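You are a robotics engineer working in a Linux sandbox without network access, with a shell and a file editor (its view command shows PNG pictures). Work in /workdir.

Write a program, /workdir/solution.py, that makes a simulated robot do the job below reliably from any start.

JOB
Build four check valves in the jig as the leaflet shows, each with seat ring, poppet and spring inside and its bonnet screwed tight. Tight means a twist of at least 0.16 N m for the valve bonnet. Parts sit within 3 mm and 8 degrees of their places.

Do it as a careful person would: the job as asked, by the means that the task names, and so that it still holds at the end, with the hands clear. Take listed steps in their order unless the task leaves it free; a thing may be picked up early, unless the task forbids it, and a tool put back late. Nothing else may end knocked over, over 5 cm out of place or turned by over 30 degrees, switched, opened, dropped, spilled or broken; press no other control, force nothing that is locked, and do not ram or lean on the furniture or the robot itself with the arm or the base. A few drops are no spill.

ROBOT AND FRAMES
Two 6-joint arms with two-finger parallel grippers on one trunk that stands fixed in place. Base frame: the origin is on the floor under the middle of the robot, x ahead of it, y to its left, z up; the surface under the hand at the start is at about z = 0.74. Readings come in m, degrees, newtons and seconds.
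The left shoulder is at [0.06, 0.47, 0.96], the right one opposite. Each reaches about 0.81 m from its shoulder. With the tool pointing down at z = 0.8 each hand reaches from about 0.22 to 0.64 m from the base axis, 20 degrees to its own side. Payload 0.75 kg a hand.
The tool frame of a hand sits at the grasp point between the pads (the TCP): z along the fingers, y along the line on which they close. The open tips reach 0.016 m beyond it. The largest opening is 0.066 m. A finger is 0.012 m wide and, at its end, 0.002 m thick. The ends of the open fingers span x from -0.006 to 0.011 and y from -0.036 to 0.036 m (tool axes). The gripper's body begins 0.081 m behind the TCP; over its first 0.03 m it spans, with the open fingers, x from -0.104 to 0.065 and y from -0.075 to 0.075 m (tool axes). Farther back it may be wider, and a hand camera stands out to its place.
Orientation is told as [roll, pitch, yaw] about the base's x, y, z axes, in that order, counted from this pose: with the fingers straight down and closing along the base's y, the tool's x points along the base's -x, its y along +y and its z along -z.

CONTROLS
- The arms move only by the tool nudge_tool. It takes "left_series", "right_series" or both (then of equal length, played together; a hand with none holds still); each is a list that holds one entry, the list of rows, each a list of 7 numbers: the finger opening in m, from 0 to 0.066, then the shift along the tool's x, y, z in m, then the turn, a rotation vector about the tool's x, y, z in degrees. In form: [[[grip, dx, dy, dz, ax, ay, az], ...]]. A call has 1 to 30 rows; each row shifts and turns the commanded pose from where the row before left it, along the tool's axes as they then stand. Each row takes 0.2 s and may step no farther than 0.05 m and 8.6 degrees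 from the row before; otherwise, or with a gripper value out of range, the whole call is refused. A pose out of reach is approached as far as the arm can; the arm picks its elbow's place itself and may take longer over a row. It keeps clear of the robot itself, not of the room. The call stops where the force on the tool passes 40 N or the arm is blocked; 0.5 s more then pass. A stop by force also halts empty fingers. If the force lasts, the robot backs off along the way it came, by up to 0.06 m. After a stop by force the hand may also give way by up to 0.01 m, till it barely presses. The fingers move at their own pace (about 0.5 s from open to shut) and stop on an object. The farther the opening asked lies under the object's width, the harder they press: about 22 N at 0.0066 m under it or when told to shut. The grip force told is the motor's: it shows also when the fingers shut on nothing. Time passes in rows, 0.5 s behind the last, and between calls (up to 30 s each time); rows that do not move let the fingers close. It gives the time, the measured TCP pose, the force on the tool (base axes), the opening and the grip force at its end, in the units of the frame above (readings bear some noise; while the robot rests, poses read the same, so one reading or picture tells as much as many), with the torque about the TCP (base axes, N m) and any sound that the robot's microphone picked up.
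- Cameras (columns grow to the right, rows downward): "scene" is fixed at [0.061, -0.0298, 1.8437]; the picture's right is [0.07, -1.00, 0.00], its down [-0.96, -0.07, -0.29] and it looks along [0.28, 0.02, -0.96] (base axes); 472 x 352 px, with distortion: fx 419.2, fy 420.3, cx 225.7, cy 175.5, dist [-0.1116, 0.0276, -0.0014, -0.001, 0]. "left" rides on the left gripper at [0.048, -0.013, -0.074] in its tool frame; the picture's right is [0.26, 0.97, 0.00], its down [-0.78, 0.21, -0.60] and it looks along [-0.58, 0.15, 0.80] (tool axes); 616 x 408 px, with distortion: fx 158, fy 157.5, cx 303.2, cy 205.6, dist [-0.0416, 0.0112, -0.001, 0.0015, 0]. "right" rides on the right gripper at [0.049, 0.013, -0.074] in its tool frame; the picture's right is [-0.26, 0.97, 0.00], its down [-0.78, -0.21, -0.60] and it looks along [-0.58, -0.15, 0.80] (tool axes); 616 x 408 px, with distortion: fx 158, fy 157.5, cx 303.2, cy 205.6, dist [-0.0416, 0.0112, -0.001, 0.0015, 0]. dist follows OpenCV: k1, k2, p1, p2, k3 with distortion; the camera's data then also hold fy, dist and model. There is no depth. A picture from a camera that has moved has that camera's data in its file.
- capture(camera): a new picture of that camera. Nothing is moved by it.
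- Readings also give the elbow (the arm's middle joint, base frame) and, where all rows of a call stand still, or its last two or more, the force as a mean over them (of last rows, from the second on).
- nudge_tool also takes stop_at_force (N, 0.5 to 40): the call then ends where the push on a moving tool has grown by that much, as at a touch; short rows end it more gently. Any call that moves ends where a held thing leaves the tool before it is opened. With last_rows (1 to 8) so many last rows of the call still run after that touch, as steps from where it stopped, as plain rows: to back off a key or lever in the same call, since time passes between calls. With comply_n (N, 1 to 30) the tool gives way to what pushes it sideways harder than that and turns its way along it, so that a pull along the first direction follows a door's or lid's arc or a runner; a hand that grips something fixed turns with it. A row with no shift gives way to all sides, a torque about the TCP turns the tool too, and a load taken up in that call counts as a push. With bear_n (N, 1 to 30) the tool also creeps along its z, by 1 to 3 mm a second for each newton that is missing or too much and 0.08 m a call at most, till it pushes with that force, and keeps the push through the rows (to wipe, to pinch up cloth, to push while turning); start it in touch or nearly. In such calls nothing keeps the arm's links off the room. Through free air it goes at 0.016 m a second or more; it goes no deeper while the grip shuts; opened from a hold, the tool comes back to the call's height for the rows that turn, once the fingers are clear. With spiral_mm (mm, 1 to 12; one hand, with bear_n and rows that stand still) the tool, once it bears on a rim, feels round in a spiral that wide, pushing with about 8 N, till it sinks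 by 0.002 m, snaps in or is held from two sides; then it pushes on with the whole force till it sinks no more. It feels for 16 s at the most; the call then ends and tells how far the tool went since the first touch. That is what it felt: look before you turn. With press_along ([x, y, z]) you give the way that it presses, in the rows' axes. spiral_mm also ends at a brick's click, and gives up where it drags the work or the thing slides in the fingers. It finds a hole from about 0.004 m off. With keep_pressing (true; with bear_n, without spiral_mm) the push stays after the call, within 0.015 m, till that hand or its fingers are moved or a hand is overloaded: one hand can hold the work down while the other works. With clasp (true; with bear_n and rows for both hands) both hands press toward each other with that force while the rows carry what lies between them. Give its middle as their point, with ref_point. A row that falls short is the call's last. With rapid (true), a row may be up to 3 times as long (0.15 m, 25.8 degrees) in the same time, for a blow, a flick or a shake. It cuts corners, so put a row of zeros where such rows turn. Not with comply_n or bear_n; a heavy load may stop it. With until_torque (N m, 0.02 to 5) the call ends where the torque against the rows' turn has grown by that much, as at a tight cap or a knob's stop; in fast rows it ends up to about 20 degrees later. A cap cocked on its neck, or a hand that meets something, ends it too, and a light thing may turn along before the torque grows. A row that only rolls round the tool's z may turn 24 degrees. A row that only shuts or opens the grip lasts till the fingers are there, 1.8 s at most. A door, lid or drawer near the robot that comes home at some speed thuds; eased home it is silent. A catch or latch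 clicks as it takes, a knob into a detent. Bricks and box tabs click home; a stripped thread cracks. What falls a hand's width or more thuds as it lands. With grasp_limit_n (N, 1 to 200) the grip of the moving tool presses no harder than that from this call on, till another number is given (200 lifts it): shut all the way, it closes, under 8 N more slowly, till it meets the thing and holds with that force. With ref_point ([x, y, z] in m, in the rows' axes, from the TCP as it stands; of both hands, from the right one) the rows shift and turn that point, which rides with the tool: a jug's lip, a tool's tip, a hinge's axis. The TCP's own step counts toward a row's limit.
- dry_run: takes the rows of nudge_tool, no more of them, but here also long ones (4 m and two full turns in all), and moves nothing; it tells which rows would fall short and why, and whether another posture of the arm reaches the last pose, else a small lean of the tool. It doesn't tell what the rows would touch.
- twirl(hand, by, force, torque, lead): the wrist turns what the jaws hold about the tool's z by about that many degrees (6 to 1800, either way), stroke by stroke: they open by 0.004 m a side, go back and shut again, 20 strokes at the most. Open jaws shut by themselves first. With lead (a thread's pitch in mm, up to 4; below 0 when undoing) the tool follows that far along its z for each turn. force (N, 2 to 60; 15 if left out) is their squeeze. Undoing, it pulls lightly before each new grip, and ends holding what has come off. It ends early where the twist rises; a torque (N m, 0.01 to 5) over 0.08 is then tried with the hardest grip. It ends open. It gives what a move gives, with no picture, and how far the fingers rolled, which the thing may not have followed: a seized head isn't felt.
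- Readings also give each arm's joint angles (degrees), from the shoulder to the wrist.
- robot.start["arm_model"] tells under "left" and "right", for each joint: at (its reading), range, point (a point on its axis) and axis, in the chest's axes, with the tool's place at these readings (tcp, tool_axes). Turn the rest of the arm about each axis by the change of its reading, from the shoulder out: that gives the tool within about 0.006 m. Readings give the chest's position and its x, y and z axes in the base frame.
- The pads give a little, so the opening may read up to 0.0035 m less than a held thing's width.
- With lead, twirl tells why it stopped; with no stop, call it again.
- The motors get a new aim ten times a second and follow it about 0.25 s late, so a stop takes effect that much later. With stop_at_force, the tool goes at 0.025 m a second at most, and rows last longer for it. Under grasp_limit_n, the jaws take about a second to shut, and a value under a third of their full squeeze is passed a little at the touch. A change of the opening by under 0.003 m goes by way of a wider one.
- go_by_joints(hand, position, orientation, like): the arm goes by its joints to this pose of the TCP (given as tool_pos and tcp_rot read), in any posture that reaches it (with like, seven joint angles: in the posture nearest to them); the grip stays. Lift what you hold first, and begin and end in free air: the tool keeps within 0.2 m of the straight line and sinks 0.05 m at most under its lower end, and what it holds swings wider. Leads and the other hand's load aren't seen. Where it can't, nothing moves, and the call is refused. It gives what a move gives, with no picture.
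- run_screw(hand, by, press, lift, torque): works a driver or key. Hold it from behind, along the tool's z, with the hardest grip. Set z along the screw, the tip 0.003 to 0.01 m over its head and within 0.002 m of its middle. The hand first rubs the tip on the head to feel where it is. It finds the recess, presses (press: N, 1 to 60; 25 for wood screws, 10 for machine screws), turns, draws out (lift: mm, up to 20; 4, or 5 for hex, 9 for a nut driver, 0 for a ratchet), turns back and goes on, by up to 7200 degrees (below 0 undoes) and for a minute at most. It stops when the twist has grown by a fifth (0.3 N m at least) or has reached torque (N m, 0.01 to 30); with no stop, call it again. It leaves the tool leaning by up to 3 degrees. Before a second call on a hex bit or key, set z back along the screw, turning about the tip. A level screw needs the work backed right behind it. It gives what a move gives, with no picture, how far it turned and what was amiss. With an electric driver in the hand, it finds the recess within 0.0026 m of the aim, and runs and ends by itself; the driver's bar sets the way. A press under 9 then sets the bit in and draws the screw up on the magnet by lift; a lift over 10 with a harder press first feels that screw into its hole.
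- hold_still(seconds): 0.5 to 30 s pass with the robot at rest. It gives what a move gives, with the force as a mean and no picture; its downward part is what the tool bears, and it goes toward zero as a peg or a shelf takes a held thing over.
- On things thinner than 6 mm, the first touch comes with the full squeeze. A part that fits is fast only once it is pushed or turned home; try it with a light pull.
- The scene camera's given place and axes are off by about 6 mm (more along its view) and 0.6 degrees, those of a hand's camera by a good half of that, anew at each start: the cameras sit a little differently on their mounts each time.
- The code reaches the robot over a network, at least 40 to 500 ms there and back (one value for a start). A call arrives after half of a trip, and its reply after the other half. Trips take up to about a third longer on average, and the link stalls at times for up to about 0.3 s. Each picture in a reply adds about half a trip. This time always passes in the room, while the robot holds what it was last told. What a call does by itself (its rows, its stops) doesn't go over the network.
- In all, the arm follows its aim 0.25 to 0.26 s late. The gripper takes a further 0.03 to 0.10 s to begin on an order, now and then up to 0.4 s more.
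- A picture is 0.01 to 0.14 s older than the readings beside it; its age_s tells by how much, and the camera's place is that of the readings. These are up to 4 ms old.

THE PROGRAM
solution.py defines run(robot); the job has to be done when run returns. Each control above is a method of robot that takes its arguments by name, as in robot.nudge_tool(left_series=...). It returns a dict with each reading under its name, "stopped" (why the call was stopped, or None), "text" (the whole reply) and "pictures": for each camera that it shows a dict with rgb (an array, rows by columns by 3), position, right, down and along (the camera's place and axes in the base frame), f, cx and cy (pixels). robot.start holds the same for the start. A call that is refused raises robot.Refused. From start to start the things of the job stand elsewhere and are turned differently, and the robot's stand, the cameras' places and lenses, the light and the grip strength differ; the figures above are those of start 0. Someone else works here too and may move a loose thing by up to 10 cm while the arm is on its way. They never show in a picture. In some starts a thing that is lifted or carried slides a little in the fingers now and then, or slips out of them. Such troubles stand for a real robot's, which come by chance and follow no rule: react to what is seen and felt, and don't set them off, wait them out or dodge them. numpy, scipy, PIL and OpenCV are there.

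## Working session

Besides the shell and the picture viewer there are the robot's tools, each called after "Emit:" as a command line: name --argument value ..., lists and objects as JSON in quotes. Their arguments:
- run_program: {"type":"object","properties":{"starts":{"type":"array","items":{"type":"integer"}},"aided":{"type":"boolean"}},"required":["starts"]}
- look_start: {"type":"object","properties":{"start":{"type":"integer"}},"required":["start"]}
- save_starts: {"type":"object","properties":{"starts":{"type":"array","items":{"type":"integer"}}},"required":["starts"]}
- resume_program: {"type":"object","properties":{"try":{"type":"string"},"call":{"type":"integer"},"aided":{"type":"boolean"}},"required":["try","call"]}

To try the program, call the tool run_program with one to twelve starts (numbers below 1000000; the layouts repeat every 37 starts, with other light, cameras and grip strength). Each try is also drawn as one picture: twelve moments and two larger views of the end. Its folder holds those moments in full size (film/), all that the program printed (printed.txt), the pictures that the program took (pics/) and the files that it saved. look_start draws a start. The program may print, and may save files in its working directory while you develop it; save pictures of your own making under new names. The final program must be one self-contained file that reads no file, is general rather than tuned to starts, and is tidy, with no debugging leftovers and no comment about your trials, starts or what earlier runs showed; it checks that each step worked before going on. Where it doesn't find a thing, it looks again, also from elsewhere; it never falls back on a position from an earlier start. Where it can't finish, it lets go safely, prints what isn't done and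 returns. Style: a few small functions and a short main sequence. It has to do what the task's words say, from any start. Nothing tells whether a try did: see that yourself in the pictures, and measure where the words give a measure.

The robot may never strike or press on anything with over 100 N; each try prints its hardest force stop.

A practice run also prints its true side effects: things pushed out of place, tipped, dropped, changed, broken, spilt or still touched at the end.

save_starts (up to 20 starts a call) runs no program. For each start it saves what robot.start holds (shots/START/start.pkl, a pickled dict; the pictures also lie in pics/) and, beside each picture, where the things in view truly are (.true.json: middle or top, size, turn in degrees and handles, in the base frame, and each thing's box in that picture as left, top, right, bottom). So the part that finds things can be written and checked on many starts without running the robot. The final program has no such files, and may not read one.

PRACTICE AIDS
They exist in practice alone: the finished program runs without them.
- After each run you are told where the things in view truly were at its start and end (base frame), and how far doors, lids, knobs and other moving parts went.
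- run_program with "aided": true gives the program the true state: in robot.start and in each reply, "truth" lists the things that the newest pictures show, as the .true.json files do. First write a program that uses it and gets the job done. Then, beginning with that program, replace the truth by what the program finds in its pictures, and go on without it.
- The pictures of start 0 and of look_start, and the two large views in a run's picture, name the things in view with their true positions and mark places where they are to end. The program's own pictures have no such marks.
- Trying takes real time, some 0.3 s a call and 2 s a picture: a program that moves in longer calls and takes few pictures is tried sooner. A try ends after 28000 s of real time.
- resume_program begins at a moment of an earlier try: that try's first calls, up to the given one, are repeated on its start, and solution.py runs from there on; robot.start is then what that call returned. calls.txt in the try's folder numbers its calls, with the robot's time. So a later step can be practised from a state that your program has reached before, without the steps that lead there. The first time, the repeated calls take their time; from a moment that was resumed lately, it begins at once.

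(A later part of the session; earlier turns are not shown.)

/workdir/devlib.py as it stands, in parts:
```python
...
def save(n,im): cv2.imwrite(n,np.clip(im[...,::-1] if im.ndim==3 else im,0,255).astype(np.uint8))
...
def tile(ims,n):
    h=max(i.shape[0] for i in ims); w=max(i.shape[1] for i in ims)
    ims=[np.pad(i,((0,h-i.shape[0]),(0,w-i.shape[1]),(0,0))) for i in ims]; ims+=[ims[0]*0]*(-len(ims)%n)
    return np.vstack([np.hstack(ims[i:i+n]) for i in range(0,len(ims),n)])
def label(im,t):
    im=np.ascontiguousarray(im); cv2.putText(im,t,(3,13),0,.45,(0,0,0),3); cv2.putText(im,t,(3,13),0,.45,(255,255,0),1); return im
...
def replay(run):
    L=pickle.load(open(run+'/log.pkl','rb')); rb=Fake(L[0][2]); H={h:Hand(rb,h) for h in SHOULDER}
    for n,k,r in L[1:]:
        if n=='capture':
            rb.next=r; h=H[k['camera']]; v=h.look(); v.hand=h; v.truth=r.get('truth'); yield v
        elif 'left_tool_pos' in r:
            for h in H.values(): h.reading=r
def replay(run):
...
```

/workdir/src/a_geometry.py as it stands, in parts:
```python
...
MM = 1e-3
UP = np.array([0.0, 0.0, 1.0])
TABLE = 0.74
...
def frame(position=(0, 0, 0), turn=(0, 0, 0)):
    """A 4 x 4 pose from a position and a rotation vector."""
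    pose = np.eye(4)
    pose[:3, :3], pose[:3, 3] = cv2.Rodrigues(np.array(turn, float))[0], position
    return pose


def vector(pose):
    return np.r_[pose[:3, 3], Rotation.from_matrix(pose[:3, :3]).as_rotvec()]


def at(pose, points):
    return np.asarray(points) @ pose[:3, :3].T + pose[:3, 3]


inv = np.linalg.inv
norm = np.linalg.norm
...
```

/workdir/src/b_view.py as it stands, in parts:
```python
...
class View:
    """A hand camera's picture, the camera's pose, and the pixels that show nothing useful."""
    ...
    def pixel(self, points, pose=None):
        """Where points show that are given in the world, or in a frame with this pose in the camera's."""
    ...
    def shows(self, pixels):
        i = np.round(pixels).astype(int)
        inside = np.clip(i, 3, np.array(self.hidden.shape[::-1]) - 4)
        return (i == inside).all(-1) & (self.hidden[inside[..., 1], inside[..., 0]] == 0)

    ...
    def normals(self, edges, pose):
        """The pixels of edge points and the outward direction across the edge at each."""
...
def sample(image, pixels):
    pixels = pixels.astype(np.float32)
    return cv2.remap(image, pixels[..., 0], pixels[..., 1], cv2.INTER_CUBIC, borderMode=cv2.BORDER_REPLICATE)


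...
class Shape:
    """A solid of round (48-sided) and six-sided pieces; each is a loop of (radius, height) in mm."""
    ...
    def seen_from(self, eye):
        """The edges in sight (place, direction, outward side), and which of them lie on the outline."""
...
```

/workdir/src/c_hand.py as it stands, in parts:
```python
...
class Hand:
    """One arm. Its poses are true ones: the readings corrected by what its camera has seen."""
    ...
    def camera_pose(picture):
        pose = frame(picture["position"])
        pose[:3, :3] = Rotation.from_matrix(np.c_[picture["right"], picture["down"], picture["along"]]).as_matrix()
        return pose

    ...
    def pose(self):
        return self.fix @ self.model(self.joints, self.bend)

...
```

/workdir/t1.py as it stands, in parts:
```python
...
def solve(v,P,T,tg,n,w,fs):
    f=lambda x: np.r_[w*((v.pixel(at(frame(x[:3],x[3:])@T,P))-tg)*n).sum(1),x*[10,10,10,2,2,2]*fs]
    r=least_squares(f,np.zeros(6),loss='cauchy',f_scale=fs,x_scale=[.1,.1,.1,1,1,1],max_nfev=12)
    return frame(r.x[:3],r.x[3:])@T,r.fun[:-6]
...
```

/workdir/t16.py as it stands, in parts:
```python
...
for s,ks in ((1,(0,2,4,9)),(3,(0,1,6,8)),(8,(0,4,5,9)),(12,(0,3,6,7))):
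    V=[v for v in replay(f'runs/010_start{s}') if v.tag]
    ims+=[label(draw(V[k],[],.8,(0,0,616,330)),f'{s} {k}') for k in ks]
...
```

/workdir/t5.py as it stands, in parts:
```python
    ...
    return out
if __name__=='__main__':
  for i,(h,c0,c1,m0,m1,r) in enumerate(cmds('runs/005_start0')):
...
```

View /workdir/v/a.png

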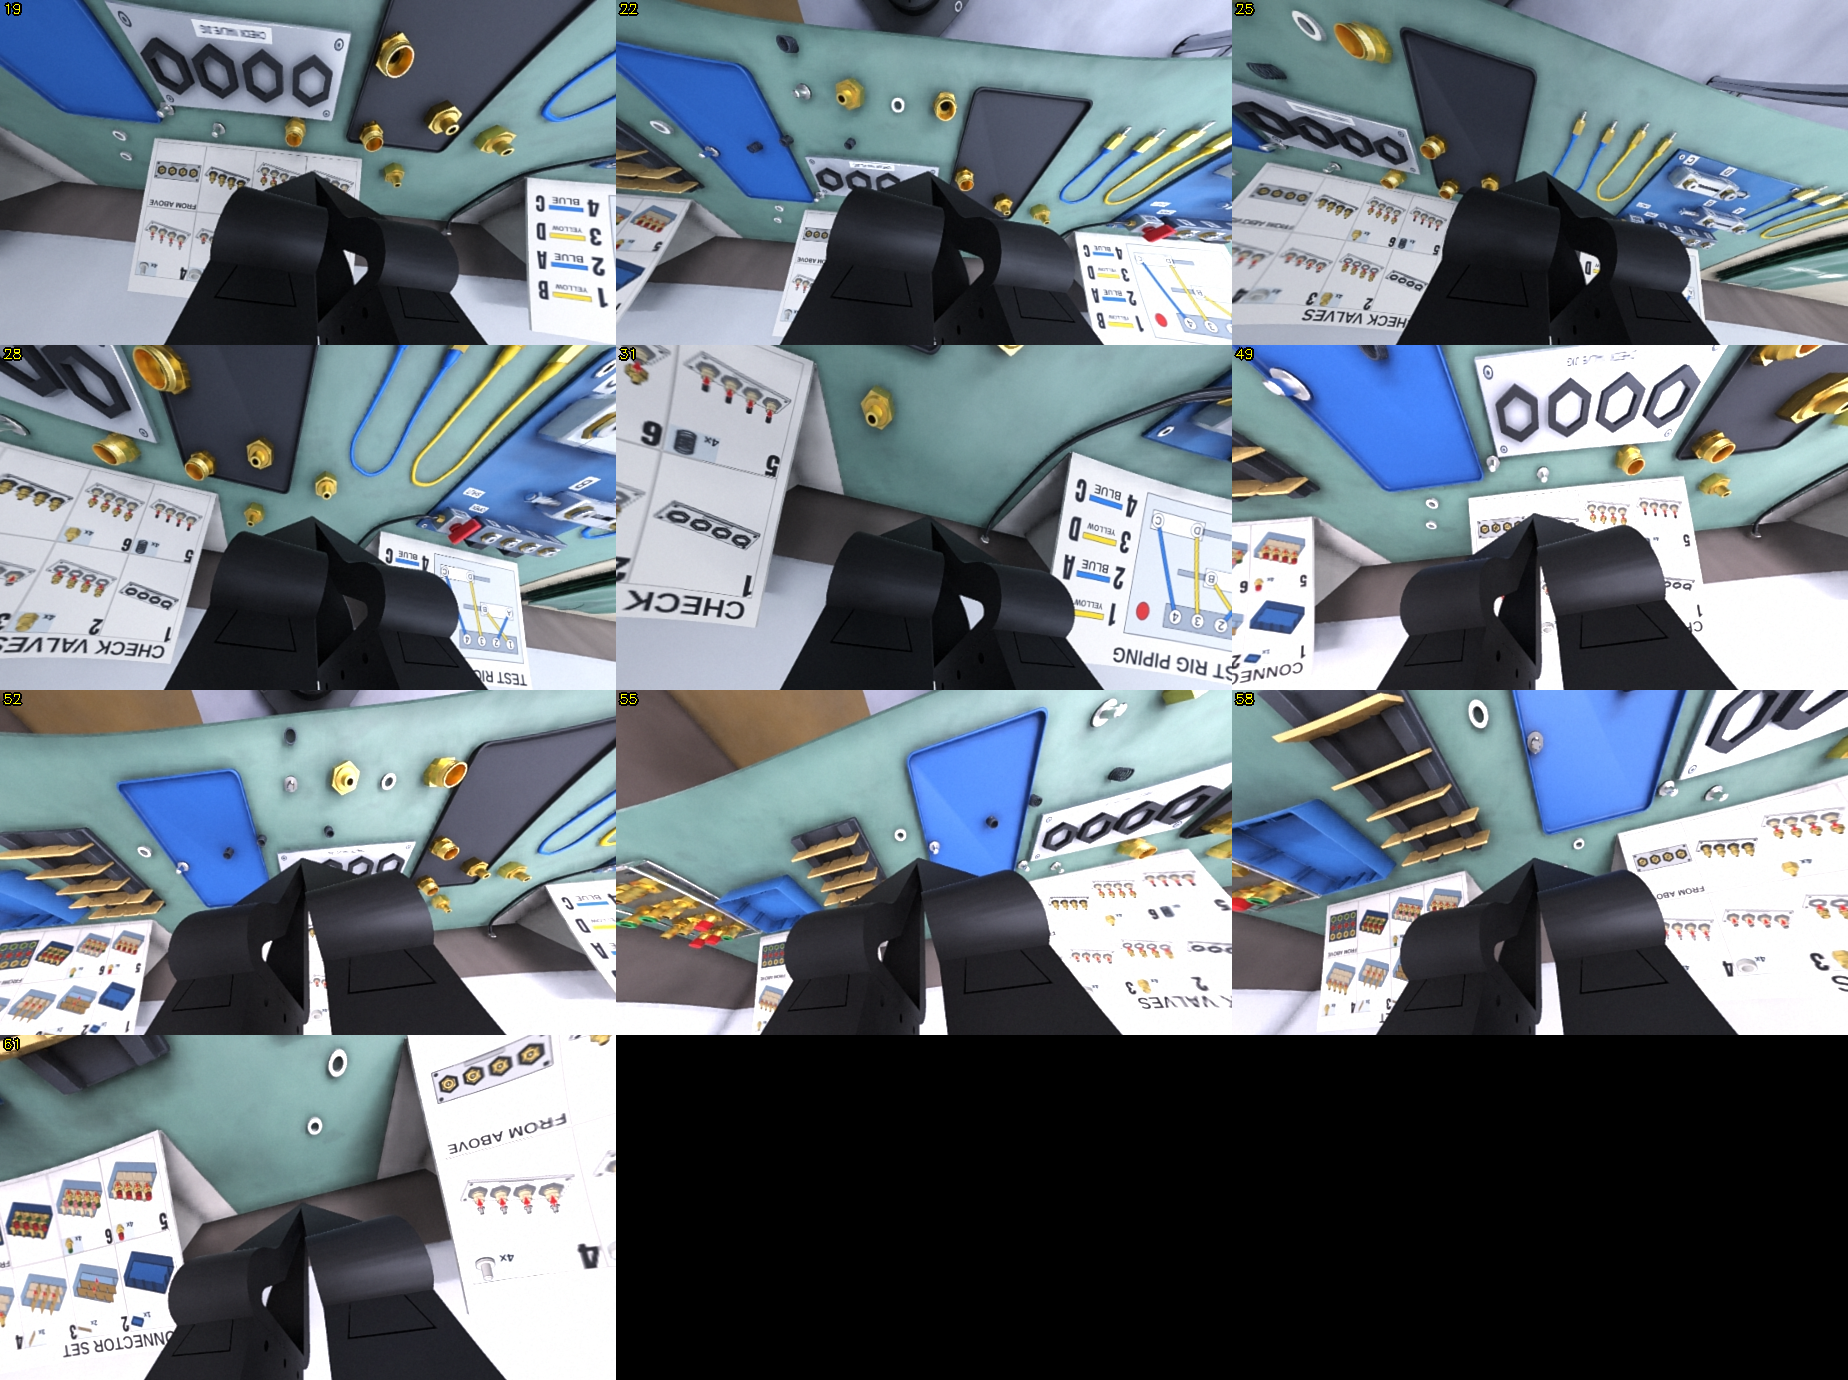

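```bash
cd /workdir && ls shots/0 shots/0/pics && cat > t18.py <<'E'
from devlib import *
import collections
T=collections.defaultdict(list)
for s in range(37):
    seen={}
    for f in glob.glob(f'shots/{s}/pics/*.true.json'):
        j=json.load(open(f)); j=j['things'] if isinstance(j,dict) else j
        for t in j: seen[(t['name'],tuple(t['centre']))]=t
    for t in seen.values(): T[t['name']].append([s,*t['centre'][:2],t['foot_top_z'][0]])
for k,v in T.items():
    v=np.array(v); tr=v[v[:,3]>.742]
    print(k,len(v),'x',v[:,1].min(),v[:,1].max(),'y',v[:,2].min(),v[:,2].max(),'on tray',len(tr),'tray y',tr[:,2].min(),tr[:,2].max(), np.unique(v[:,3]))
E
python t18.py; cat runs/010_start2/printed.txt | tail -40 | cut -c1-400
```

```text
shots/0:
pics
start.pkl

shots/0/pics:
000_left.json
000_left.png
000_left.true.json
000_right.json
000_right.png
000_right.true.json
000_scene.json
000_scene.png
000_scene.true.json
valve body 147 x 0.267 0.766 y -0.186 0.473 on tray 40 tray y 0.139 0.38 [0.74  0.744]
seat ring 148 x 0.256 0.763 y -0.471 0.167 on tray 25 tray y -0.41 -0.14 [0.74  0.744]
poppet 148 x 0.277 0.749 y -0.509 0.145 on tray 33 tray y -0.43 -0.158 [0.74  0.744]
valve spring 147 x 0.264 0.766 y -0.535 0.113 on tray 41 tray y -0.423 -0.12 [0.74  0.744]
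jig [ 0.4768 -0.0105  0.749   0.      0.      1.5622] 14Traceback (most recent call last):
  File "/workdir/t18.py", line 12, in <module>
    print(k,len(v),'x',v[:,1].min(),v[:,1].max(),'y',v[:,2].min(),v[:,2].max(),'on tray',len(tr),'tray y',tr[:,2].min(),tr[:,2].max(), np.unique(v[:,3]))
                                                                                                          ~~~~~~~~~~~^^
    return umr_minimum(a, axis, None, out, keepdims, initial, where)
ValueError: zero-size array to reduction operation minimum which has no identity
```

```bash
cd /workdir && cat > t19.py <<'E'
from devlib import *
import collections
KZ={'valve body':.02,'seat ring':.004,'poppet':.01,'valve spring':.01}
C=collections.defaultdict(list)
for s in range(1,13):
    V=[v for v in replay(f'runs/010_start{s}') if v.tag and v.tag[0]=='survey']
    row=[]
    for v in V:
        r,g,b=v.rgb.transpose(2,0,1); m=(g>1.12*r)&(g>.95*b)&(b>.9*r)&(g>50)&(v.hidden==0)
        t=np.median(v.rgb[m],0); row.append(t)
        for p in v.truth:
            if p['name'] not in KZ: continue
            c=np.r_[p['centre'][:2],p['foot_top_z'][0]+KZ[p['name']]]; u=v.pixel(c); d=norm(c-v.pose[:3,3])
            if v.shows(u) and d<.4:
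                w=int(.035/d*158)+3; C[p['name']].append(cv2.resize(cv2.getRectSubPix(v.rgb,(2*w,2*w),tuple(u.astype(float))),(96,96),interpolation=cv2.INTER_CUBIC))
    row=np.array(row); print(s,row[:5].mean(0).round(),row[:5].std(0).round(),row[5:].mean(0).round(),row[5:].std(0).round())
rng=np.random.default_rng(0); ims=[]
for k,c in C.items(): print(k,len(c)); ims+=[c[i] for i in rng.choice(len(c),32,replace=False)]
save('v/a.png',tile(ims,16))
E
python t19.py
```

```text
1 [133. 175. 177.] [4. 5. 5.] [104. 138. 141.] [12. 13. 14.]
2 [116. 149. 151.] [10. 11. 11.] [135. 170. 170.] [15. 16. 16.]
3 [104. 149. 154.] [7. 7. 8.] [ 85. 113. 112.] [10. 12. 12.]
4 [122. 160. 156.] [10. 12. 12.] [104. 138. 138.] [11. 11. 12.]
5 [123. 163. 168.] [14. 15. 16.] [111. 151. 153.] [18. 19. 20.]
6 [135. 177. 175.] [14. 16. 16.] [122. 156. 149.] [15. 15. 15.]
7 [115. 156. 159.] [11. 13. 14.] [ 99. 136. 133.] [11. 12. 12.]
8 [102. 131. 130.] [10. 10. 11.] [ 92. 122. 118.] [ 8. 10. 10.]
9 [134. 172. 173.] [14. 16. 17.] [ 80. 115. 120.] [10. 12. 12.]
10 [129. 171. 175.] [5. 6. 6.] [122. 160. 162.] [10. 12. 12.]
11 [121. 155. 158.] [13. 14. 14.] [101. 137. 141.] [11. 12. 12.]
12 [122. 152. 146.] [13. 14. 13.] [112. 153. 152.] [15. 17. 18.]
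valve body 121
seat ring 111
poppet 115
valve spring 108
```

View /workdir/v/a.png

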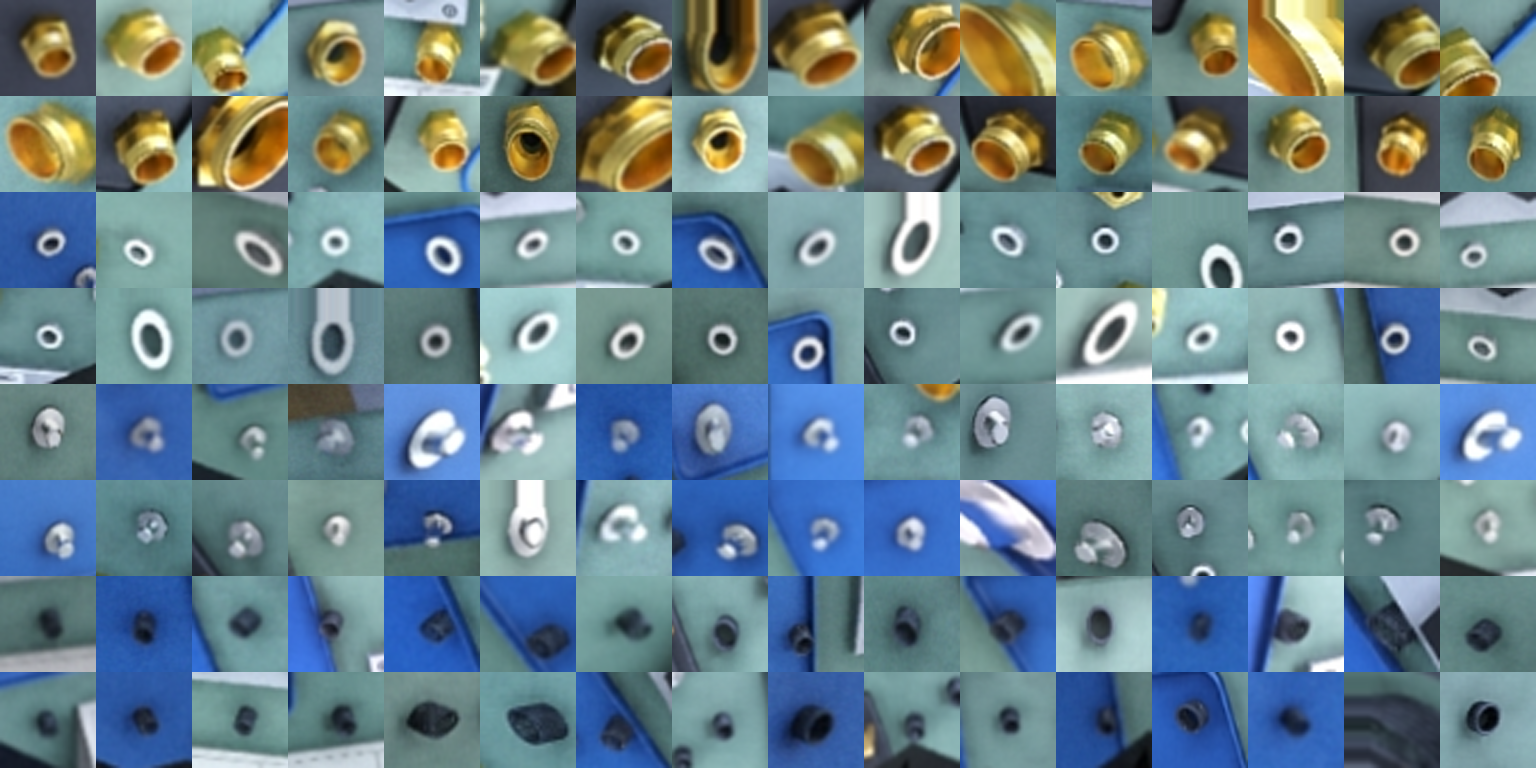

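```bash
cd /workdir && cat > src/e_parts.py <<'E'


# ---------------------------------------------------------------- the parts, and finding them

class Kind:
    """A kind of part: its shape, colour, and where and how it is gripped (all lengths in mm)."""

    def __init__(self, name, colour, grip_height, grip_width, *pieces):
        self.name, self.colour, self.shape = name, colour, Shape(*pieces)
        self.grip_height, self.grip_width, self.six_sided = grip_height * MM, grip_width * MM, pieces[0][0] == 6
        self.radius, self.height = norm(self.shape.points[:, :2], axis=1).max(), self.shape.points[:, 2].max()


BODY = Kind("body", "brass", 21, 29, (6, [(16, 0), (16, 14), (0, 14), (0, 0)]),
            (48, [(15, 14), (15, 26), (14.1, 27), (14.1, 38), (13.3, 40), (11.5, 40), (11.5, 14)]))
RING = Kind("seat ring", "white", 5.5, 21, (48, [(10.5, 0), (10.5, 6.8), (10, 7.3), (6.1, 7.3), (6.1, 0)]))
POPPET = Kind("poppet", "steel", 19.5, 9.2,
              (48, [(9.25, 0), (10, 0.8), (10, 5.4), (4.6, 5.4), (4.6, 23.6), (3.5, 26), (0, 26), (0, 0)]))
SPRING = Kind("spring", "dark", 16, 15.5, (48, [(7.75, 0), (7.75, 20), (5.6, 20), (5.6, 0)]))
BONNET = Kind("bonnet", "brass", 13, 34, (6, [(17, 0), (17, 22), (0, 22), (0, 0)]),
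              (48, [(15.2, 22), (15.2, 23.5), (13.4, 25.6), (7.3, 25.6), (7.3, 44), (6.9, 46), (4.1, 46), (4.1, 22)]))
KINDS = BODY, RING, POPPET, SPRING, BONNET


def colours(view):
    """How much each pixel looks like each material, judged against the green of the table."""
    r, g, b = np.moveaxis(view.rgb + 1, 2, 0)
    table = (g > 1.12 * r) & (g > 0.95 * b) & (b > 0.9 * r) & (g > 50) & (view.hidden == 0)
    r, g, b = np.moveaxis((view.rgb + 1) / (np.median(view.rgb[table], 0) if table.sum() > 500 else [115, 150, 150]), 2, 0)

    def ramp(value, low, high):
        return np.clip((value - low) / (high - low), 0, 1).astype(np.float32)
    brass = ramp((r - b) / (r + b), 0.17, 0.35)
    return {"brass": brass, "white": ramp(r, 1.05, 1.6) * (1 - brass),
            "steel": ramp((r - g) / (r + g), 0.01, 0.1) * ramp(g, 0.45, 0.65) * (1 - brass),
            "dark": ramp(np.maximum(r * 0.8, b), 0.8, 0.5)}


def table_grid(low, high, height):
    x, y = np.meshgrid(*(np.arange(a, b, 2 * MM) for a, b in zip(low, high)))
    return np.dstack([x, y, np.full_like(x, height)])


def spots(view, image, grid, pattern, least):
    """The grid points round which the image, laid flat on the grid, follows a pattern of the radius in mm."""
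    template = np.float32(pattern(np.hypot(*np.mgrid[-17:18, -17:18]) * 2))
    pixels = view.pixel(grid)
    likeness = cv2.filter2D(sample(image, pixels), -1, template) * view.shows(pixels)
    peaks = (likeness == cv2.dilate(likeness, np.ones((11, 11)))) & (likeness > least)
    return grid[peaks], likeness[peaks]


def match(view, image, kind, pose, reach):
    """Slide a part over the table till its outline and inner edges fit the picture. Gives score and pose."""
    seen = inv(view.pose) @ pose
    edges, outline = kind.shape.seen_from(inv(seen)[:3, 3])
    pixels, across = view.normals(edges, seen)
    shifts = np.mgrid[-reach:reach + 1, -reach:reach + 1].reshape(2, -1).T
    places = pixels + shifts[:, None]
    shown = view.shows(places)
    step = (sample(image, places - 1.5 * across) - sample(image, places + 1.5 * across)) * shown
    sharp = np.minimum(norm(sample(view.rgb, places - across / 2) - sample(view.rgb, places + across / 2), axis=2) / 40, 1) * shown
    a, b = step[:, outline].mean(1), sharp.mean(1)
    k = np.argmax(a + b)
    middle = pose[:3, 3] + kind.height / 2 * UP
    slope = (view.pixel(middle + np.eye(3)[:2] * MM) - view.pixel(middle)) / MM
    return a[k], b[k], frame(np.r_[np.linalg.solve(slope.T, shifts[k]), 0]) @ pose


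def detect(view, kind, maps):
    eye = view.pose[:3, 3]
    grid = table_grid(np.maximum(eye[:2] - 0.3, (0.2, -0.62)), np.minimum(eye[:2] + 0.3, (0.83, 0.58)), TABLE + kind.height / 2)
    r = kind.radius / MM

    def pattern(radius):
        inner, outer = radius < r, (radius > r + 3) & (radius < r + 14)
        return inner / inner.sum() - outer / outer.sum()
    found = []
    for spot, like in zip(*spots(view, maps[kind.colour], grid, pattern, 0.12)):
        if norm(spot[:2] - eye[:2]) > 1.3 * (eye[2] - TABLE):
            continue
        pose = frame(np.r_[spot[:2], TABLE + 2 * MM])
        reach = int(kind.height / 3 * view.focal[0] / norm(spot - eye)) + 2
        pose = match(view, maps[kind.colour], kind, pose, reach)[2]
        found.append((like, *max((match(view, maps[kind.colour], kind, pose @ frame(turn=UP * np.radians(a)), 2)
                                  for a in (range(0, 60, 10) if kind.six_sided else [0])), key=lambda m: m[0] + m[1])))
    return found
E
cat > t20.py <<'E'
from devlib import *
import time
from multiprocessing import Pool
NM={'valve body':'body','seat ring':'seat ring','poppet':'poppet','valve spring':'spring'}
def job(s):
    V=[v for v in replay(f'runs/010_start{s}') if v.tag and v.tag[0]=='survey']; out=[]
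    for v in V:
        m=colours(v)
        for k in KINDS:
            for like,a,b,P in detect(v,k,m): out.append((s,v.i,k.name,like,a,b,P[:3,3],norm(P[:3,3]-v.pose[:3,3])))
    return out,[(NM[t['name']],np.r_[t['centre'][:2],t['foot_top_z'][0]]) for t in V[0].truth if t['name'] in NM],V[0].jig
if __name__=='__main__':
    t=time.time(); cv2.setNumThreads(1)
    R=Pool(2).map(job,range(1,13)); pickle.dump(R,open('t20.pkl','wb')); print(time.time()-t,[len(r[0]) for r in R])
E
python t20.py && cat > t21.py <<'E'
from devlib import *
R=pickle.load(open('t20.pkl','rb')); ims=[]
for k in KINDS:
    im=np.full((400,400,3),255,np.uint8)
    for g in range(0,400,40): im[g]=im[:,g]=220
    for out,tr,jig in R:
        for s,i,n,like,a,b,p,d in out:
            if n!=k.name: continue
            dd=[norm(q[:2]-p[:2]) for _,q in tr]; j=np.argmin(dd)
            col=(0,160,0) if dd[j]<.02 and tr[j][0]==n else (0,0,255) if dd[j]<.025 else (255,0,0)
            cv2.circle(im,(int(a*400),int(400-b*400)),2,col,-1)
    ims.append(label(im,k.name))
save('v/a.png',tile(ims,3))
E
python t21.py
```

```text
128.60964846611023 [1164, 1358, 1219, 1194, 1276, 1219, 1327, 1196, 1240, 1151, 1345, 1315]
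```

View /workdir/v/a.png

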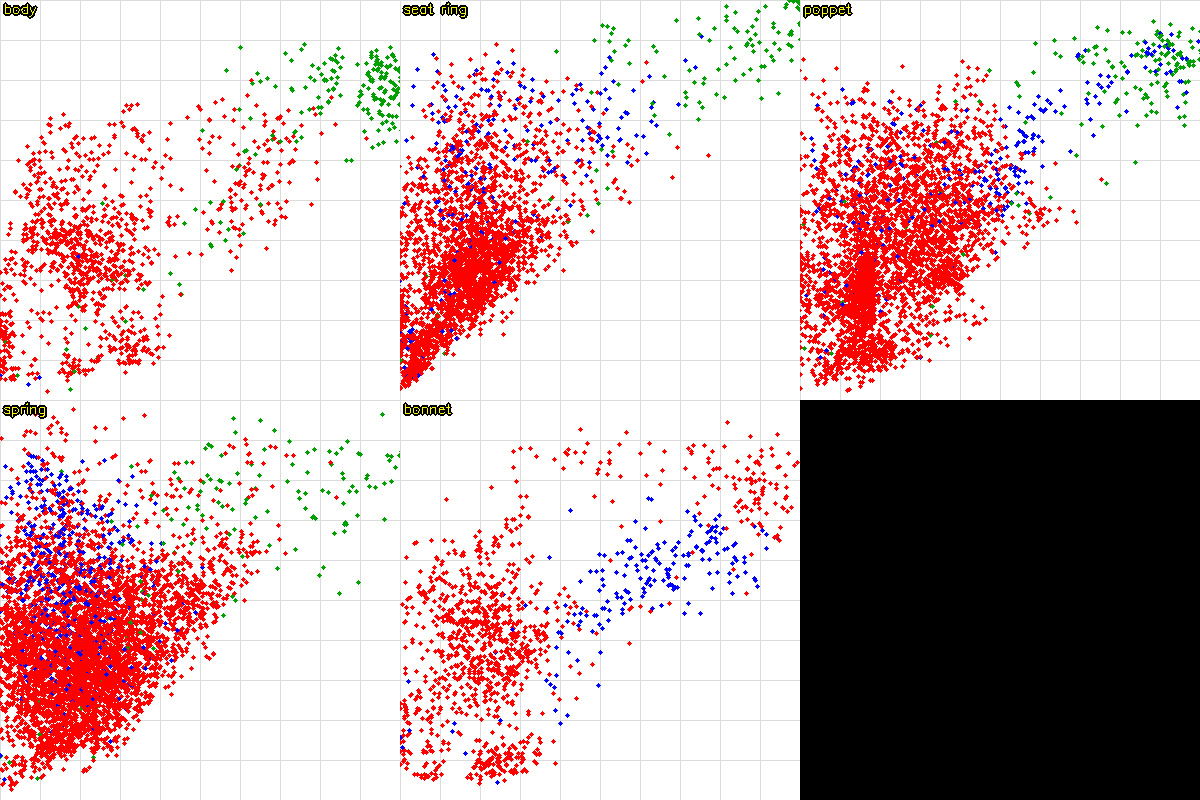

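```bash
cd /workdir && cat > t21.py <<'E'
from devlib import *
R=pickle.load(open('t20.pkl','rb')); ims=[]
for k in KINDS:
    im=np.full((400,400,3),255,np.uint8)
    for g in range(0,400,40): im[g]=im[:,g]=220
    for out,tr,jig in R:
        for s,i,n,like,a,b,p,d in out:
            if n!=k.name: continue
            q=at(inv(jig),p)
            if abs(q[0])<.135 and abs(q[1])<.055: continue
            dd=[norm(q[:2]-p[:2]) for _,q in tr]; j=np.argmin(dd)
            col=(0,160,0) if dd[j]<.02 and tr[j][0]==n else (0,0,255) if dd[j]<.025 else (255,0,0)
            cv2.circle(im,(int(a*400),int(400-like*400)),2,col,-1)
    ims.append(label(im,k.name))
save('v/a.png',tile(ims,3))
E
python t21.py
```

```text
(no output)
```

View /workdir/v/a.png

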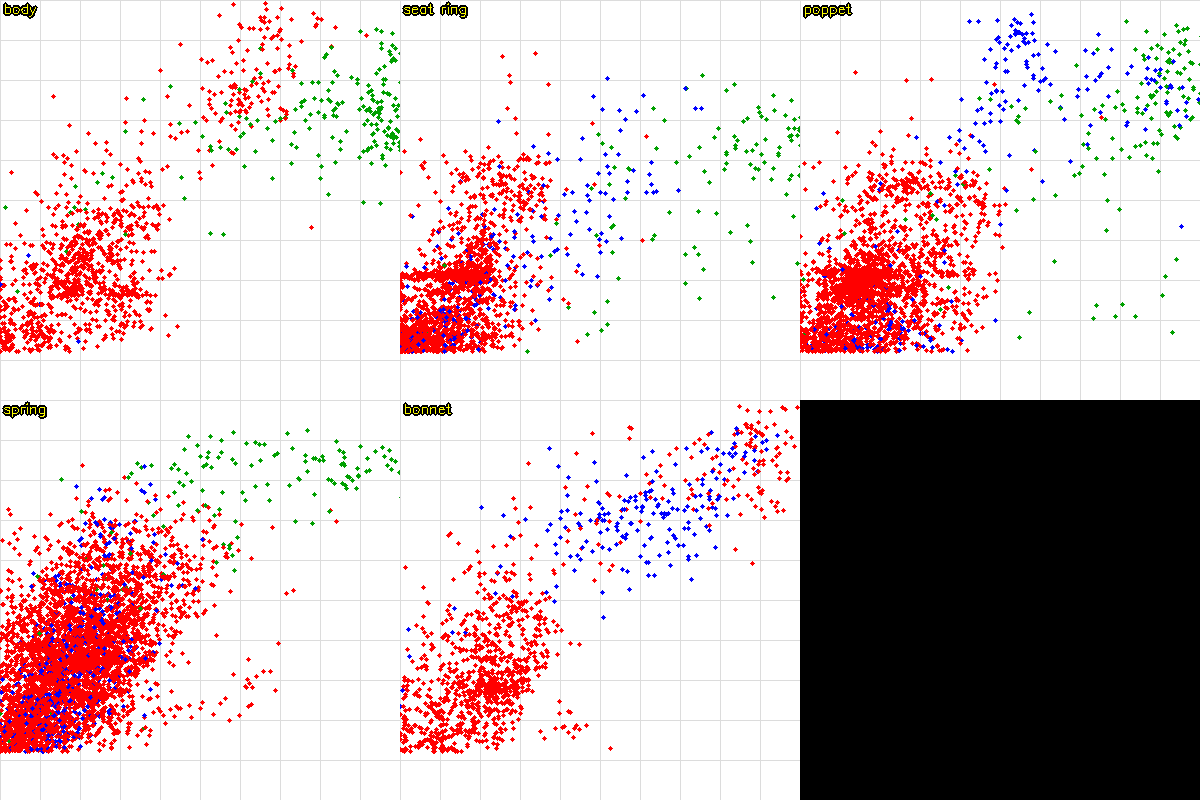

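```bash
cd /workdir && cat > src/e_parts.py <<'E'


# ---------------------------------------------------------------- the parts, and finding them

def prism(radius, low, high, sides=24):
    """The corners of an upright prism given in mm; radius is the distance of its sides."""
    angle = (np.arange(2 * sides) + 0.5) * 2 * np.pi / sides
    radius = radius / np.cos(np.pi / sides)
    return np.c_[radius * np.cos(angle), radius * np.sin(angle), np.repeat([low, high], sides)] * MM


class Kind:
    """A kind of part: where and how wide it is gripped (mm), its shape, and its look in its material's map."""

    def __init__(self, name, material, grip_height, grip_width, shape, patches):
        self.name, self.material, self.shape, self.patches = name, material, shape, patches
        self.grip_height, self.grip_width, self.six_sided = grip_height * MM, grip_width * MM, material == "brass"
        self.radius, self.height = norm(shape.points[:, :2], axis=1).max(), shape.points[:, 2].max()


BODY = Kind("body", "brass", 21, 29,
            Shape((6, [(16, 0), (16, 14), (0, 14), (0, 0)]),
                  (48, [(15, 14), (15, 26), (14.1, 27), (14.1, 38), (13.3, 40), (11.5, 40), (11.5, 14)])),
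            [(1, prism(16, 0, 14, 6)), (1, prism(14.3, 14, 40)), (1.6, prism(11.5, 40, 40))])
RING = Kind("seat ring", "white", 5.5, 21, Shape((48, [(10.5, 0), (10.5, 6.8), (10, 7.3), (6.1, 7.3), (6.1, 0)])),
            [(0.2, prism(10.5, 0, 7)), (1, prism(10.5, 7, 7)), (-0.3, prism(6.1, 7, 7))])
POPPET = Kind("poppet", "steel", 19.5, 9.2,
              Shape((48, [(9.25, 0), (10, 0.8), (10, 5.4), (4.6, 5.4), (4.6, 23.6), (3.5, 26), (0, 26), (0, 0)])),
              [(1, prism(10, 1, 5.4)), (1, prism(4.6, 5, 26))])
SPRING = Kind("spring", "dark", 16, 15.5, Shape((48, [(7.75, 0), (7.75, 20), (5.6, 20), (5.6, 0)])),
              [(1, prism(7.75, 0, 20))])
BONNET = Kind("bonnet", "brass", 13, 34,
              Shape((6, [(17, 0), (17, 22), (0, 22), (0, 0)]),
                    (48, [(15.2, 22), (15.2, 23.5), (13.4, 25.6), (7.3, 25.6), (7.3, 44), (6.9, 46), (4.1, 46), (4.1, 22)])),
              [(1, prism(17, 0, 22, 6)), (1, prism(7.3, 22, 46)), (0.3, prism(4.1, 46, 46))])
KINDS = BODY, RING, POPPET, SPRING, BONNET


def materials(view):
    """How much each pixel looks like each material, judged against the green of the table."""
    r, g, b = np.moveaxis(view.rgb + 1, 2, 0)
    table = (g > 1.12 * r) & (g > 0.95 * b) & (b > 0.9 * r) & (g > 50) & (view.hidden == 0)
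    green = np.median(view.rgb[table], 0) if table.sum() > 500 else np.float32([115, 150, 150])
    r, g, b = np.moveaxis((view.rgb + 1) / green, 2, 0)

    def ramp(value, low, high):
        return np.clip((value - low) / (high - low), 0, 1)
    brass, warm = ramp((r - b) / (r + b), 0.17, 0.35), (r - g) / (r + g)
    return {"brass": brass * (1 + 0.6 * ramp(warm, 0.24, 0.32)), "white": r * (1 - brass),
            "steel": ramp(warm, 0.01, 0.1) * ramp(g, 0.45, 0.65) * (1 - brass),
            "dark": ramp(np.maximum(r * 0.8, b), 0.85, 0.45)}


def table_grid(low, high, height):
    x, y = np.meshgrid(*(np.arange(a, b, 2 * MM) for a, b in zip(low, high)))
    return np.dstack([x, y, np.full_like(x, height)])


def peaks(likeness, least):
    return (likeness == cv2.dilate(likeness, np.ones((13, 13)))) & (likeness > least)


def match(view, image, kind, pose, reach):
    """Slide a part's look by up to reach pixels over its material's map. Gives the best likeness and pose."""
    outlines = [view.pixel(at(pose, corners)) for _, corners in kind.patches]
    corners = np.vstack(outlines)
    margin = 2 + 0.12 * np.ptp(corners, axis=0).min()
    low, high = np.int32(corners.min(0) - margin), np.int32(corners.max(0) + margin + 2)
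    if np.mean(view.shows(corners)) < 0.9:
        return 0, pose
    look = np.zeros((high - low)[::-1] * 3, np.float32)
    for (value, _), outline in zip(kind.patches, outlines):
        cv2.fillConvexPoly(look, cv2.convexHull(np.int32(((outline - low) * 3 + 1) * 16)), value, shift=4)
    look = cv2.GaussianBlur(look, (0, 0), 2)[1::3, 1::3]
    window = cv2.getRectSubPix(image, (high - low + 2 * reach).tolist(), ((low + high - 1) / 2).tolist())
    _, likeness, _, place = cv2.minMaxLoc(cv2.matchTemplate(window, look, cv2.TM_CCOEFF_NORMED))
    middle = pose[:3, 3] + kind.height / 2 * UP
    slope = (view.pixel(middle + np.eye(3)[:2] * MM) - view.pixel(middle)) / MM
    return likeness, frame(np.r_[np.linalg.solve(slope.T, np.subtract(place, reach)), 0]) @ pose


def detect(view, kind, maps):
    eye, image = view.pose[:3, 3], maps[kind.material]
    far = 1.3 * (eye[2] - TABLE)
    grid = table_grid(np.maximum(eye[:2] - far, (0.2, -0.62)), np.minimum(eye[:2] + far, (0.83, 0.58)), TABLE + kind.height / 2)
    radius = np.hypot(*np.mgrid[-17:18, -17:18]) * 2 * MM - kind.radius
    inner, outer = radius < 0, np.abs(radius - 8 * MM) < 5 * MM
    pixels = view.pixel(grid)
    contrast = cv2.filter2D(sample(image if kind is not RING else maps["steel"], pixels), -1, inner / inner.sum() - outer / outer.sum())
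    found = []
    pk = peaks(contrast, 0.3) & view.shows(pixels) & (norm(grid[..., :2] - eye[:2], axis=2) < far)
    for spot, c in zip(grid[pk], contrast[pk]):
        reach = int(kind.height / 3 * view.focal[0] / norm(spot - eye)) + 2
        pose = match(view, image, kind, frame(np.r_[spot[:2], TABLE + 2 * MM]), reach)[1]
        found.append((c, 0, *max((match(view, image, kind, pose @ frame(turn=UP * np.radians(a)), 2)
                                  for a in (range(0, 60, 10) if kind.six_sided else [0])), key=lambda m: m[0])))
    return found
E
sed -i 's/m=colours(v)/m=materials(v)/; s/for like,a,b,P in/for like,b,a,P in/' t20.py; python t20.py; python t21.py
```

```text
22.682032346725464 [783, 803, 749, 751, 794, 739, 819, 745, 778, 801, 839, 818]
```

View /workdir/v/a.png

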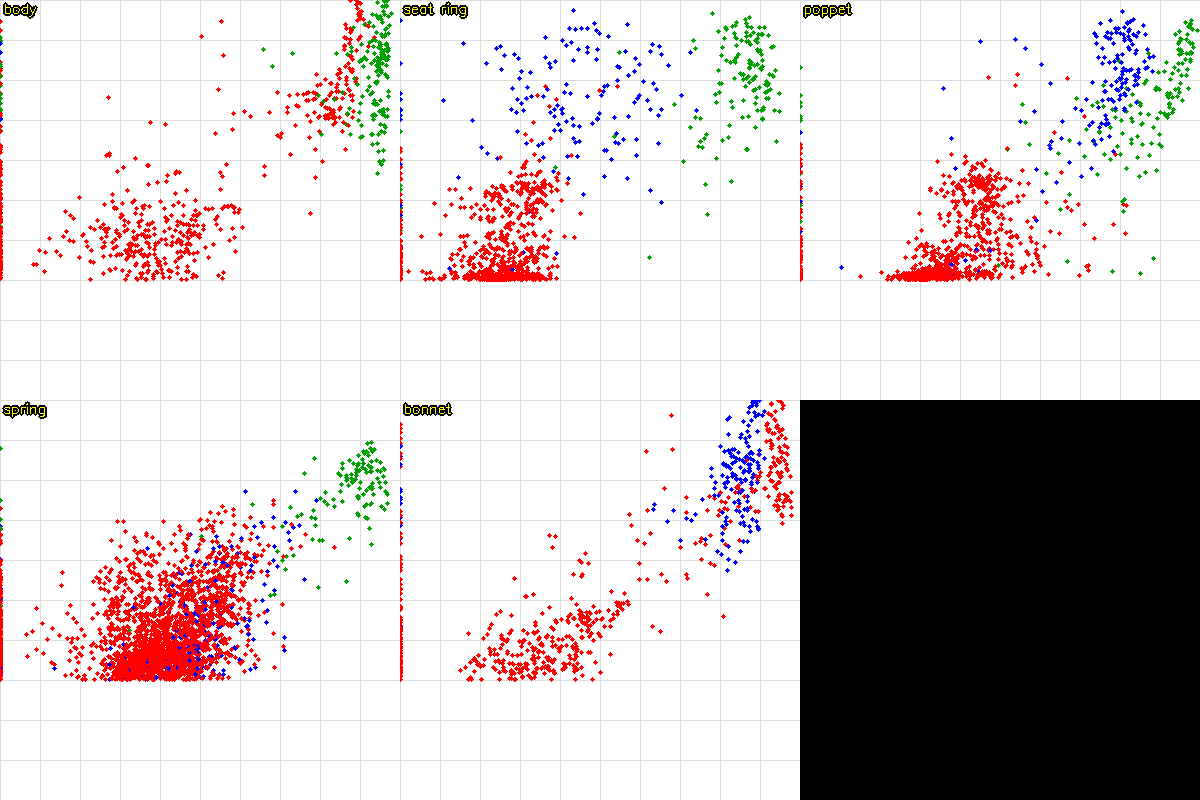

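```bash
cd /workdir && cat > t22.py <<'E'
from devlib import *
R=pickle.load(open('t20.pkl','rb')); bad=[]
for out,tr,jig in R:
    D=[]
    for i in sorted({o[1] for o in out}):
        c=sorted([(a+(.17 if n=='seat ring' else 0)+min(0,like-(.7 if n=='spring' else .55)),n,p,d,i) for s,j,n,like,a,b,p,d in out if j==i and not(abs(at(inv(jig),p)[0])<.135 and abs(at(inv(jig),p)[1])<.055)],key=lambda c:-c[0])
        k=[]
        for x in c:
            if x[0]>.7 and all(norm(x[2]-y[2])>.025 for y in k): k.append(x)
        D+=k
    C=[]
    for x in sorted(D,key=lambda c:-c[0]):
        for c in C:
            if norm(c[0][2]-x[2])<.022: c.append(x); break
        else: C.append([x])
    line=f'{out[0][0]}:'; err=[]
    for k in KINDS:
        cc=sorted([c for c in C if c[0][1]==k.name],key=lambda c:-c[0][0]); line+=f' {k.name[:4]}'
        for n,c in enumerate(cc):
            dd=[norm(q[:2]-c[0][2][:2]) for _,q in tr]; j=np.argmin(dd); ok=(dd[j]<.02 and tr[j][0]==k.name) or (k is BONNET and dd[j]>.03 and n<4)
            line+=f' {int(c[0][0]*100)}/{len(c)}'+('' if ok else '!')
            if not ok or c[0][0]<.82: bad.append((out[0][0],c[0],ok))
            if ok and k is not BONNET: err.append(c[0][2]-tr[j][1])
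        line+=' |' if len(cc)>=4 else ' MISS|'
    print(line,(np.mean(err,0)[:2]*1e3).round(1),(np.std(err,0)[:2]*1e3).round(1))
    for n,q in tr:
        if not any(c[0][1]==n and norm(c[0][2][:2]-q[:2])<.02 for c in C): print('   missing',n,q)
ims=[]
for s in sorted({b[0] for b in bad}):
    V={v.i:v for v in replay(f'runs/010_start{s}')}
    for t,x,ok in bad:
        if t==s:
            v=V[x[4]]; u=v.pixel(x[2]+.01*UP); ims.append(label(cv2.resize(cv2.getRectSubPix(v.rgb,(60,60),tuple(u.astype(float))),(150,150),interpolation=cv2.INTER_CUBIC).clip(0,255).astype(np.uint8),f'{s} {x[1][:4]} {x[0]:.2f} {ok}'))
save('v/a.png',tile(ims,10))
E
python t22.py
```

```text
1: body 96/2 96/3 95/3 95/2 | seat 110/3 110/3 107/3 102/2 | popp 98/2 97/1 96/3 95/2 | spri 96/3 92/2 91/3 MISS| bonn 97/5 94/4 94/2 93/3 | [4.6 1.2] [1.9 2.5]
   missing spring [ 0.484 -0.483  0.74 ]
2: body 97/4 96/4 96/3 93/3 | seat 108/3 107/3 105/2 104/3 | popp 97/4 96/3 96/3 85/2 | spri 92/3 92/3 92/2 80/2 | bonn 97/3 94/3 94/2 92/2 | [-0.  -1.9] [1.5 3.2]
3: body 96/3 96/3 96/1 96/3 | seat 109/3 108/3 103/2 102/3 | popp 97/3 96/5 96/1 95/3 | spri 95/3 94/3 92/2 88/3 | bonn 96/2 95/3 94/2 91/2 | [0.3 2.6] [1.9 2.3]
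4: body 96/3 96/3 95/3 94/3 | seat 109/2 107/3 106/2 104/4 71/1! | popp 95/2 94/5 94/2 91/2 78/1! 71/1! | spri 96/1 90/1 90/1 72/1 | bonn 96/3 95/3 92/3 91/3 | [ 9.  -8.2] [2.7 4.3]
5: body 97/3 96/3 96/3 95/2 | seat 108/3 107/5 107/3 100/3 | popp 97/3 97/3 96/3 81/2 | spri 96/2 96/3 92/3 71/1! | bonn 94/3 93/3 92/2 92/4 | [-0.3  1.3] [0.9 3.3]
   missing spring [ 0.515 -0.153  0.74 ]
6: body 95/3 95/2 94/2 93/2 | seat 110/4 110/2 106/3 85/2 | popp 97/3 97/2 97/3 95/2 75/1! | spri 96/2 93/2 91/1 89/1 | bonn 96/5 95/3 94/3 88/2 | [0.1 1.6] [1.7 2.9]
7: body 97/2 96/3 95/3 93/3 | seat 111/3 111/3 108/2 104/3 | popp 98/3 97/3 93/3 92/2 | spri 95/3 94/2 94/2 93/2 | bonn 97/4 95/2 94/3 93/3 | [7.4 7.9] [4.5 2.7]
8: body 96/5 96/3 96/3 95/2 | seat 111/3 108/3 106/2 105/3 | popp 95/4 91/3 89/4 83/1 | spri 96/3 92/4 89/1 78/1 | bonn 97/4 95/4 94/2 92/3 | [0.1 3. ] [3.  3.1]
9: body 95/3 94/2 92/3 90/2 | seat 109/3 109/3 107/2 107/3 | popp 98/3 95/2 93/3 87/3 | spri 96/3 91/2 89/3 86/3 | bonn 96/4 96/4 95/3 94/4 | [1.  0.2] [2.  2.1]
10: body 96/3 96/3 96/4 95/3 | seat 109/3 107/3 105/2 103/2 | popp 97/2 97/3 97/3 96/3 74/1! | spri 95/3 95/3 88/3 86/1 | bonn 97/3 96/3 94/5 94/2 | [1.3 2.8] [2.5 2.4]
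11: body 97/4 96/4 96/2 95/3 86/2! | seat 106/3 105/3 105/3 102/3 | popp 95/2 94/3 93/3 92/2 | spri 95/3 94/2 92/2 89/2 | bonn 94/4 93/3 93/3 MISS| [-2.8 -2.3] [1.7 3.4]
12: body 97/4 95/2 94/2 91/2 | seat 108/5 107/4 107/3 105/3 | popp 99/2 97/5 97/2 95/3 | spri 93/2 93/4 89/2 89/5 76/1! | bonn 96/3 95/2 94/3 92/3 | [0.9 6.7] [3.8 3.3]
```

View /workdir/v/a.png

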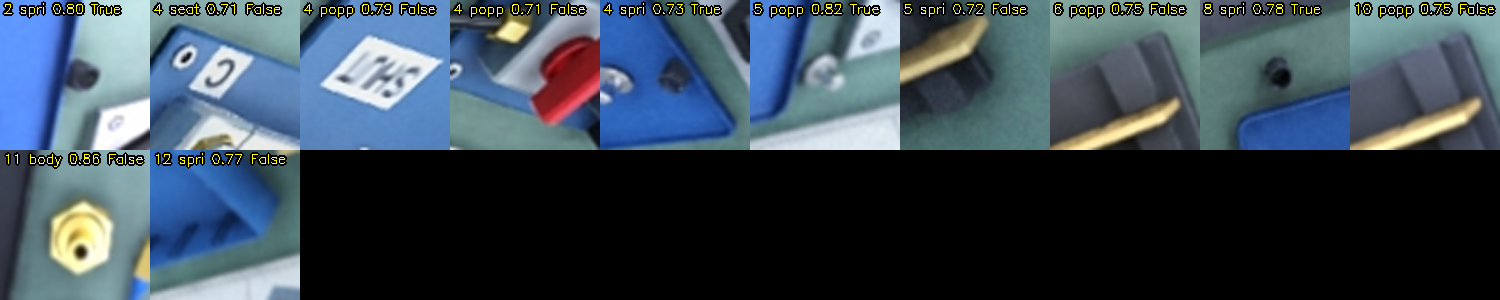

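```bash
cd /workdir && cat > t23.py <<'E'
from devlib import *
ims=[]
for s in (1,3,4,7,9,12):
    L=pickle.load(open(f'runs/010_start{s}/log.pkl','rb')); p=L[0][2]['pictures']['scene']; v=View(p,Hand.camera_pose(p))
    jig=[r['note'] for n,k,r in L if n=='note' and r['note'][0]=='cal'][0][2]
    x,y=np.meshgrid(np.arange(.95,.15,-.002),np.arange(.75,-.8,-.002),indexing='ij'); g=np.dstack([x,y,0*x+TABLE])
    im=np.ascontiguousarray(sample(v.rgb,v.pixel(g)).clip(0,255).astype(np.uint8))
    for a in np.arange(.2,.95,.1): im[int((.95-a)/.002),::6]=(255,0,0)
    for a in np.arange(-.7,.75,.1): im[::6,int((.75-a)/.002)]=(255,0,0)
    ims.append(label(im,f'{s} {vector(jig)[[0,1,5]].round(3)}'))
save('v/a.png',tile(ims,2))
print([j['range'] for j in L[0][2]['arm_model']['left']['joints']] if 'joints' in L[0][2]['arm_model']['left'] else L[0][2]['arm_model']['left'])
E
python t23.py
```

```text
{'at': [41.22, 10.15, 0.0, 86.8, -0.05, 83.65, 41.17], 'range': [[-175.0, 175.0], [-104.0, 70.0], [0.0, 0.0], [2.0, 178.0], [-175.0, 175.0], [-105.0, 126.0], [-175.0, 175.0]], 'point': [[0.06, 0.47, -0.048], [0.06, 0.47, 0.0], [0.06, 0.47, 0.0], [0.1439, 0.3965, 0.2848], [0.2932, 0.2657, 0.2606], [0.3679, 0.2003, 0.2485], [0.3671, 0.2011, 0.1438]], 'axis': [[0.0, 0.0, -1.0], [0.659, 0.7522, 0.0], [0.0, 0.0, 0.0], [0.659, 0.7522, 0.0], [-0.7467, 0.6541, 0.121], [0.659, 0.7521, 0.0008], [0.0074, -0.0076, 0.9999]], 'slides': [False, False, False, False, False, False, False], 'tcp': [0.3665, 0.2018, 0.0488], 'tool_axes': [[-1.0, 0.0002, 0.0066], [0.0003, 1.0, 0.0076], [-0.0066, 0.0076, -1.0]]}
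```

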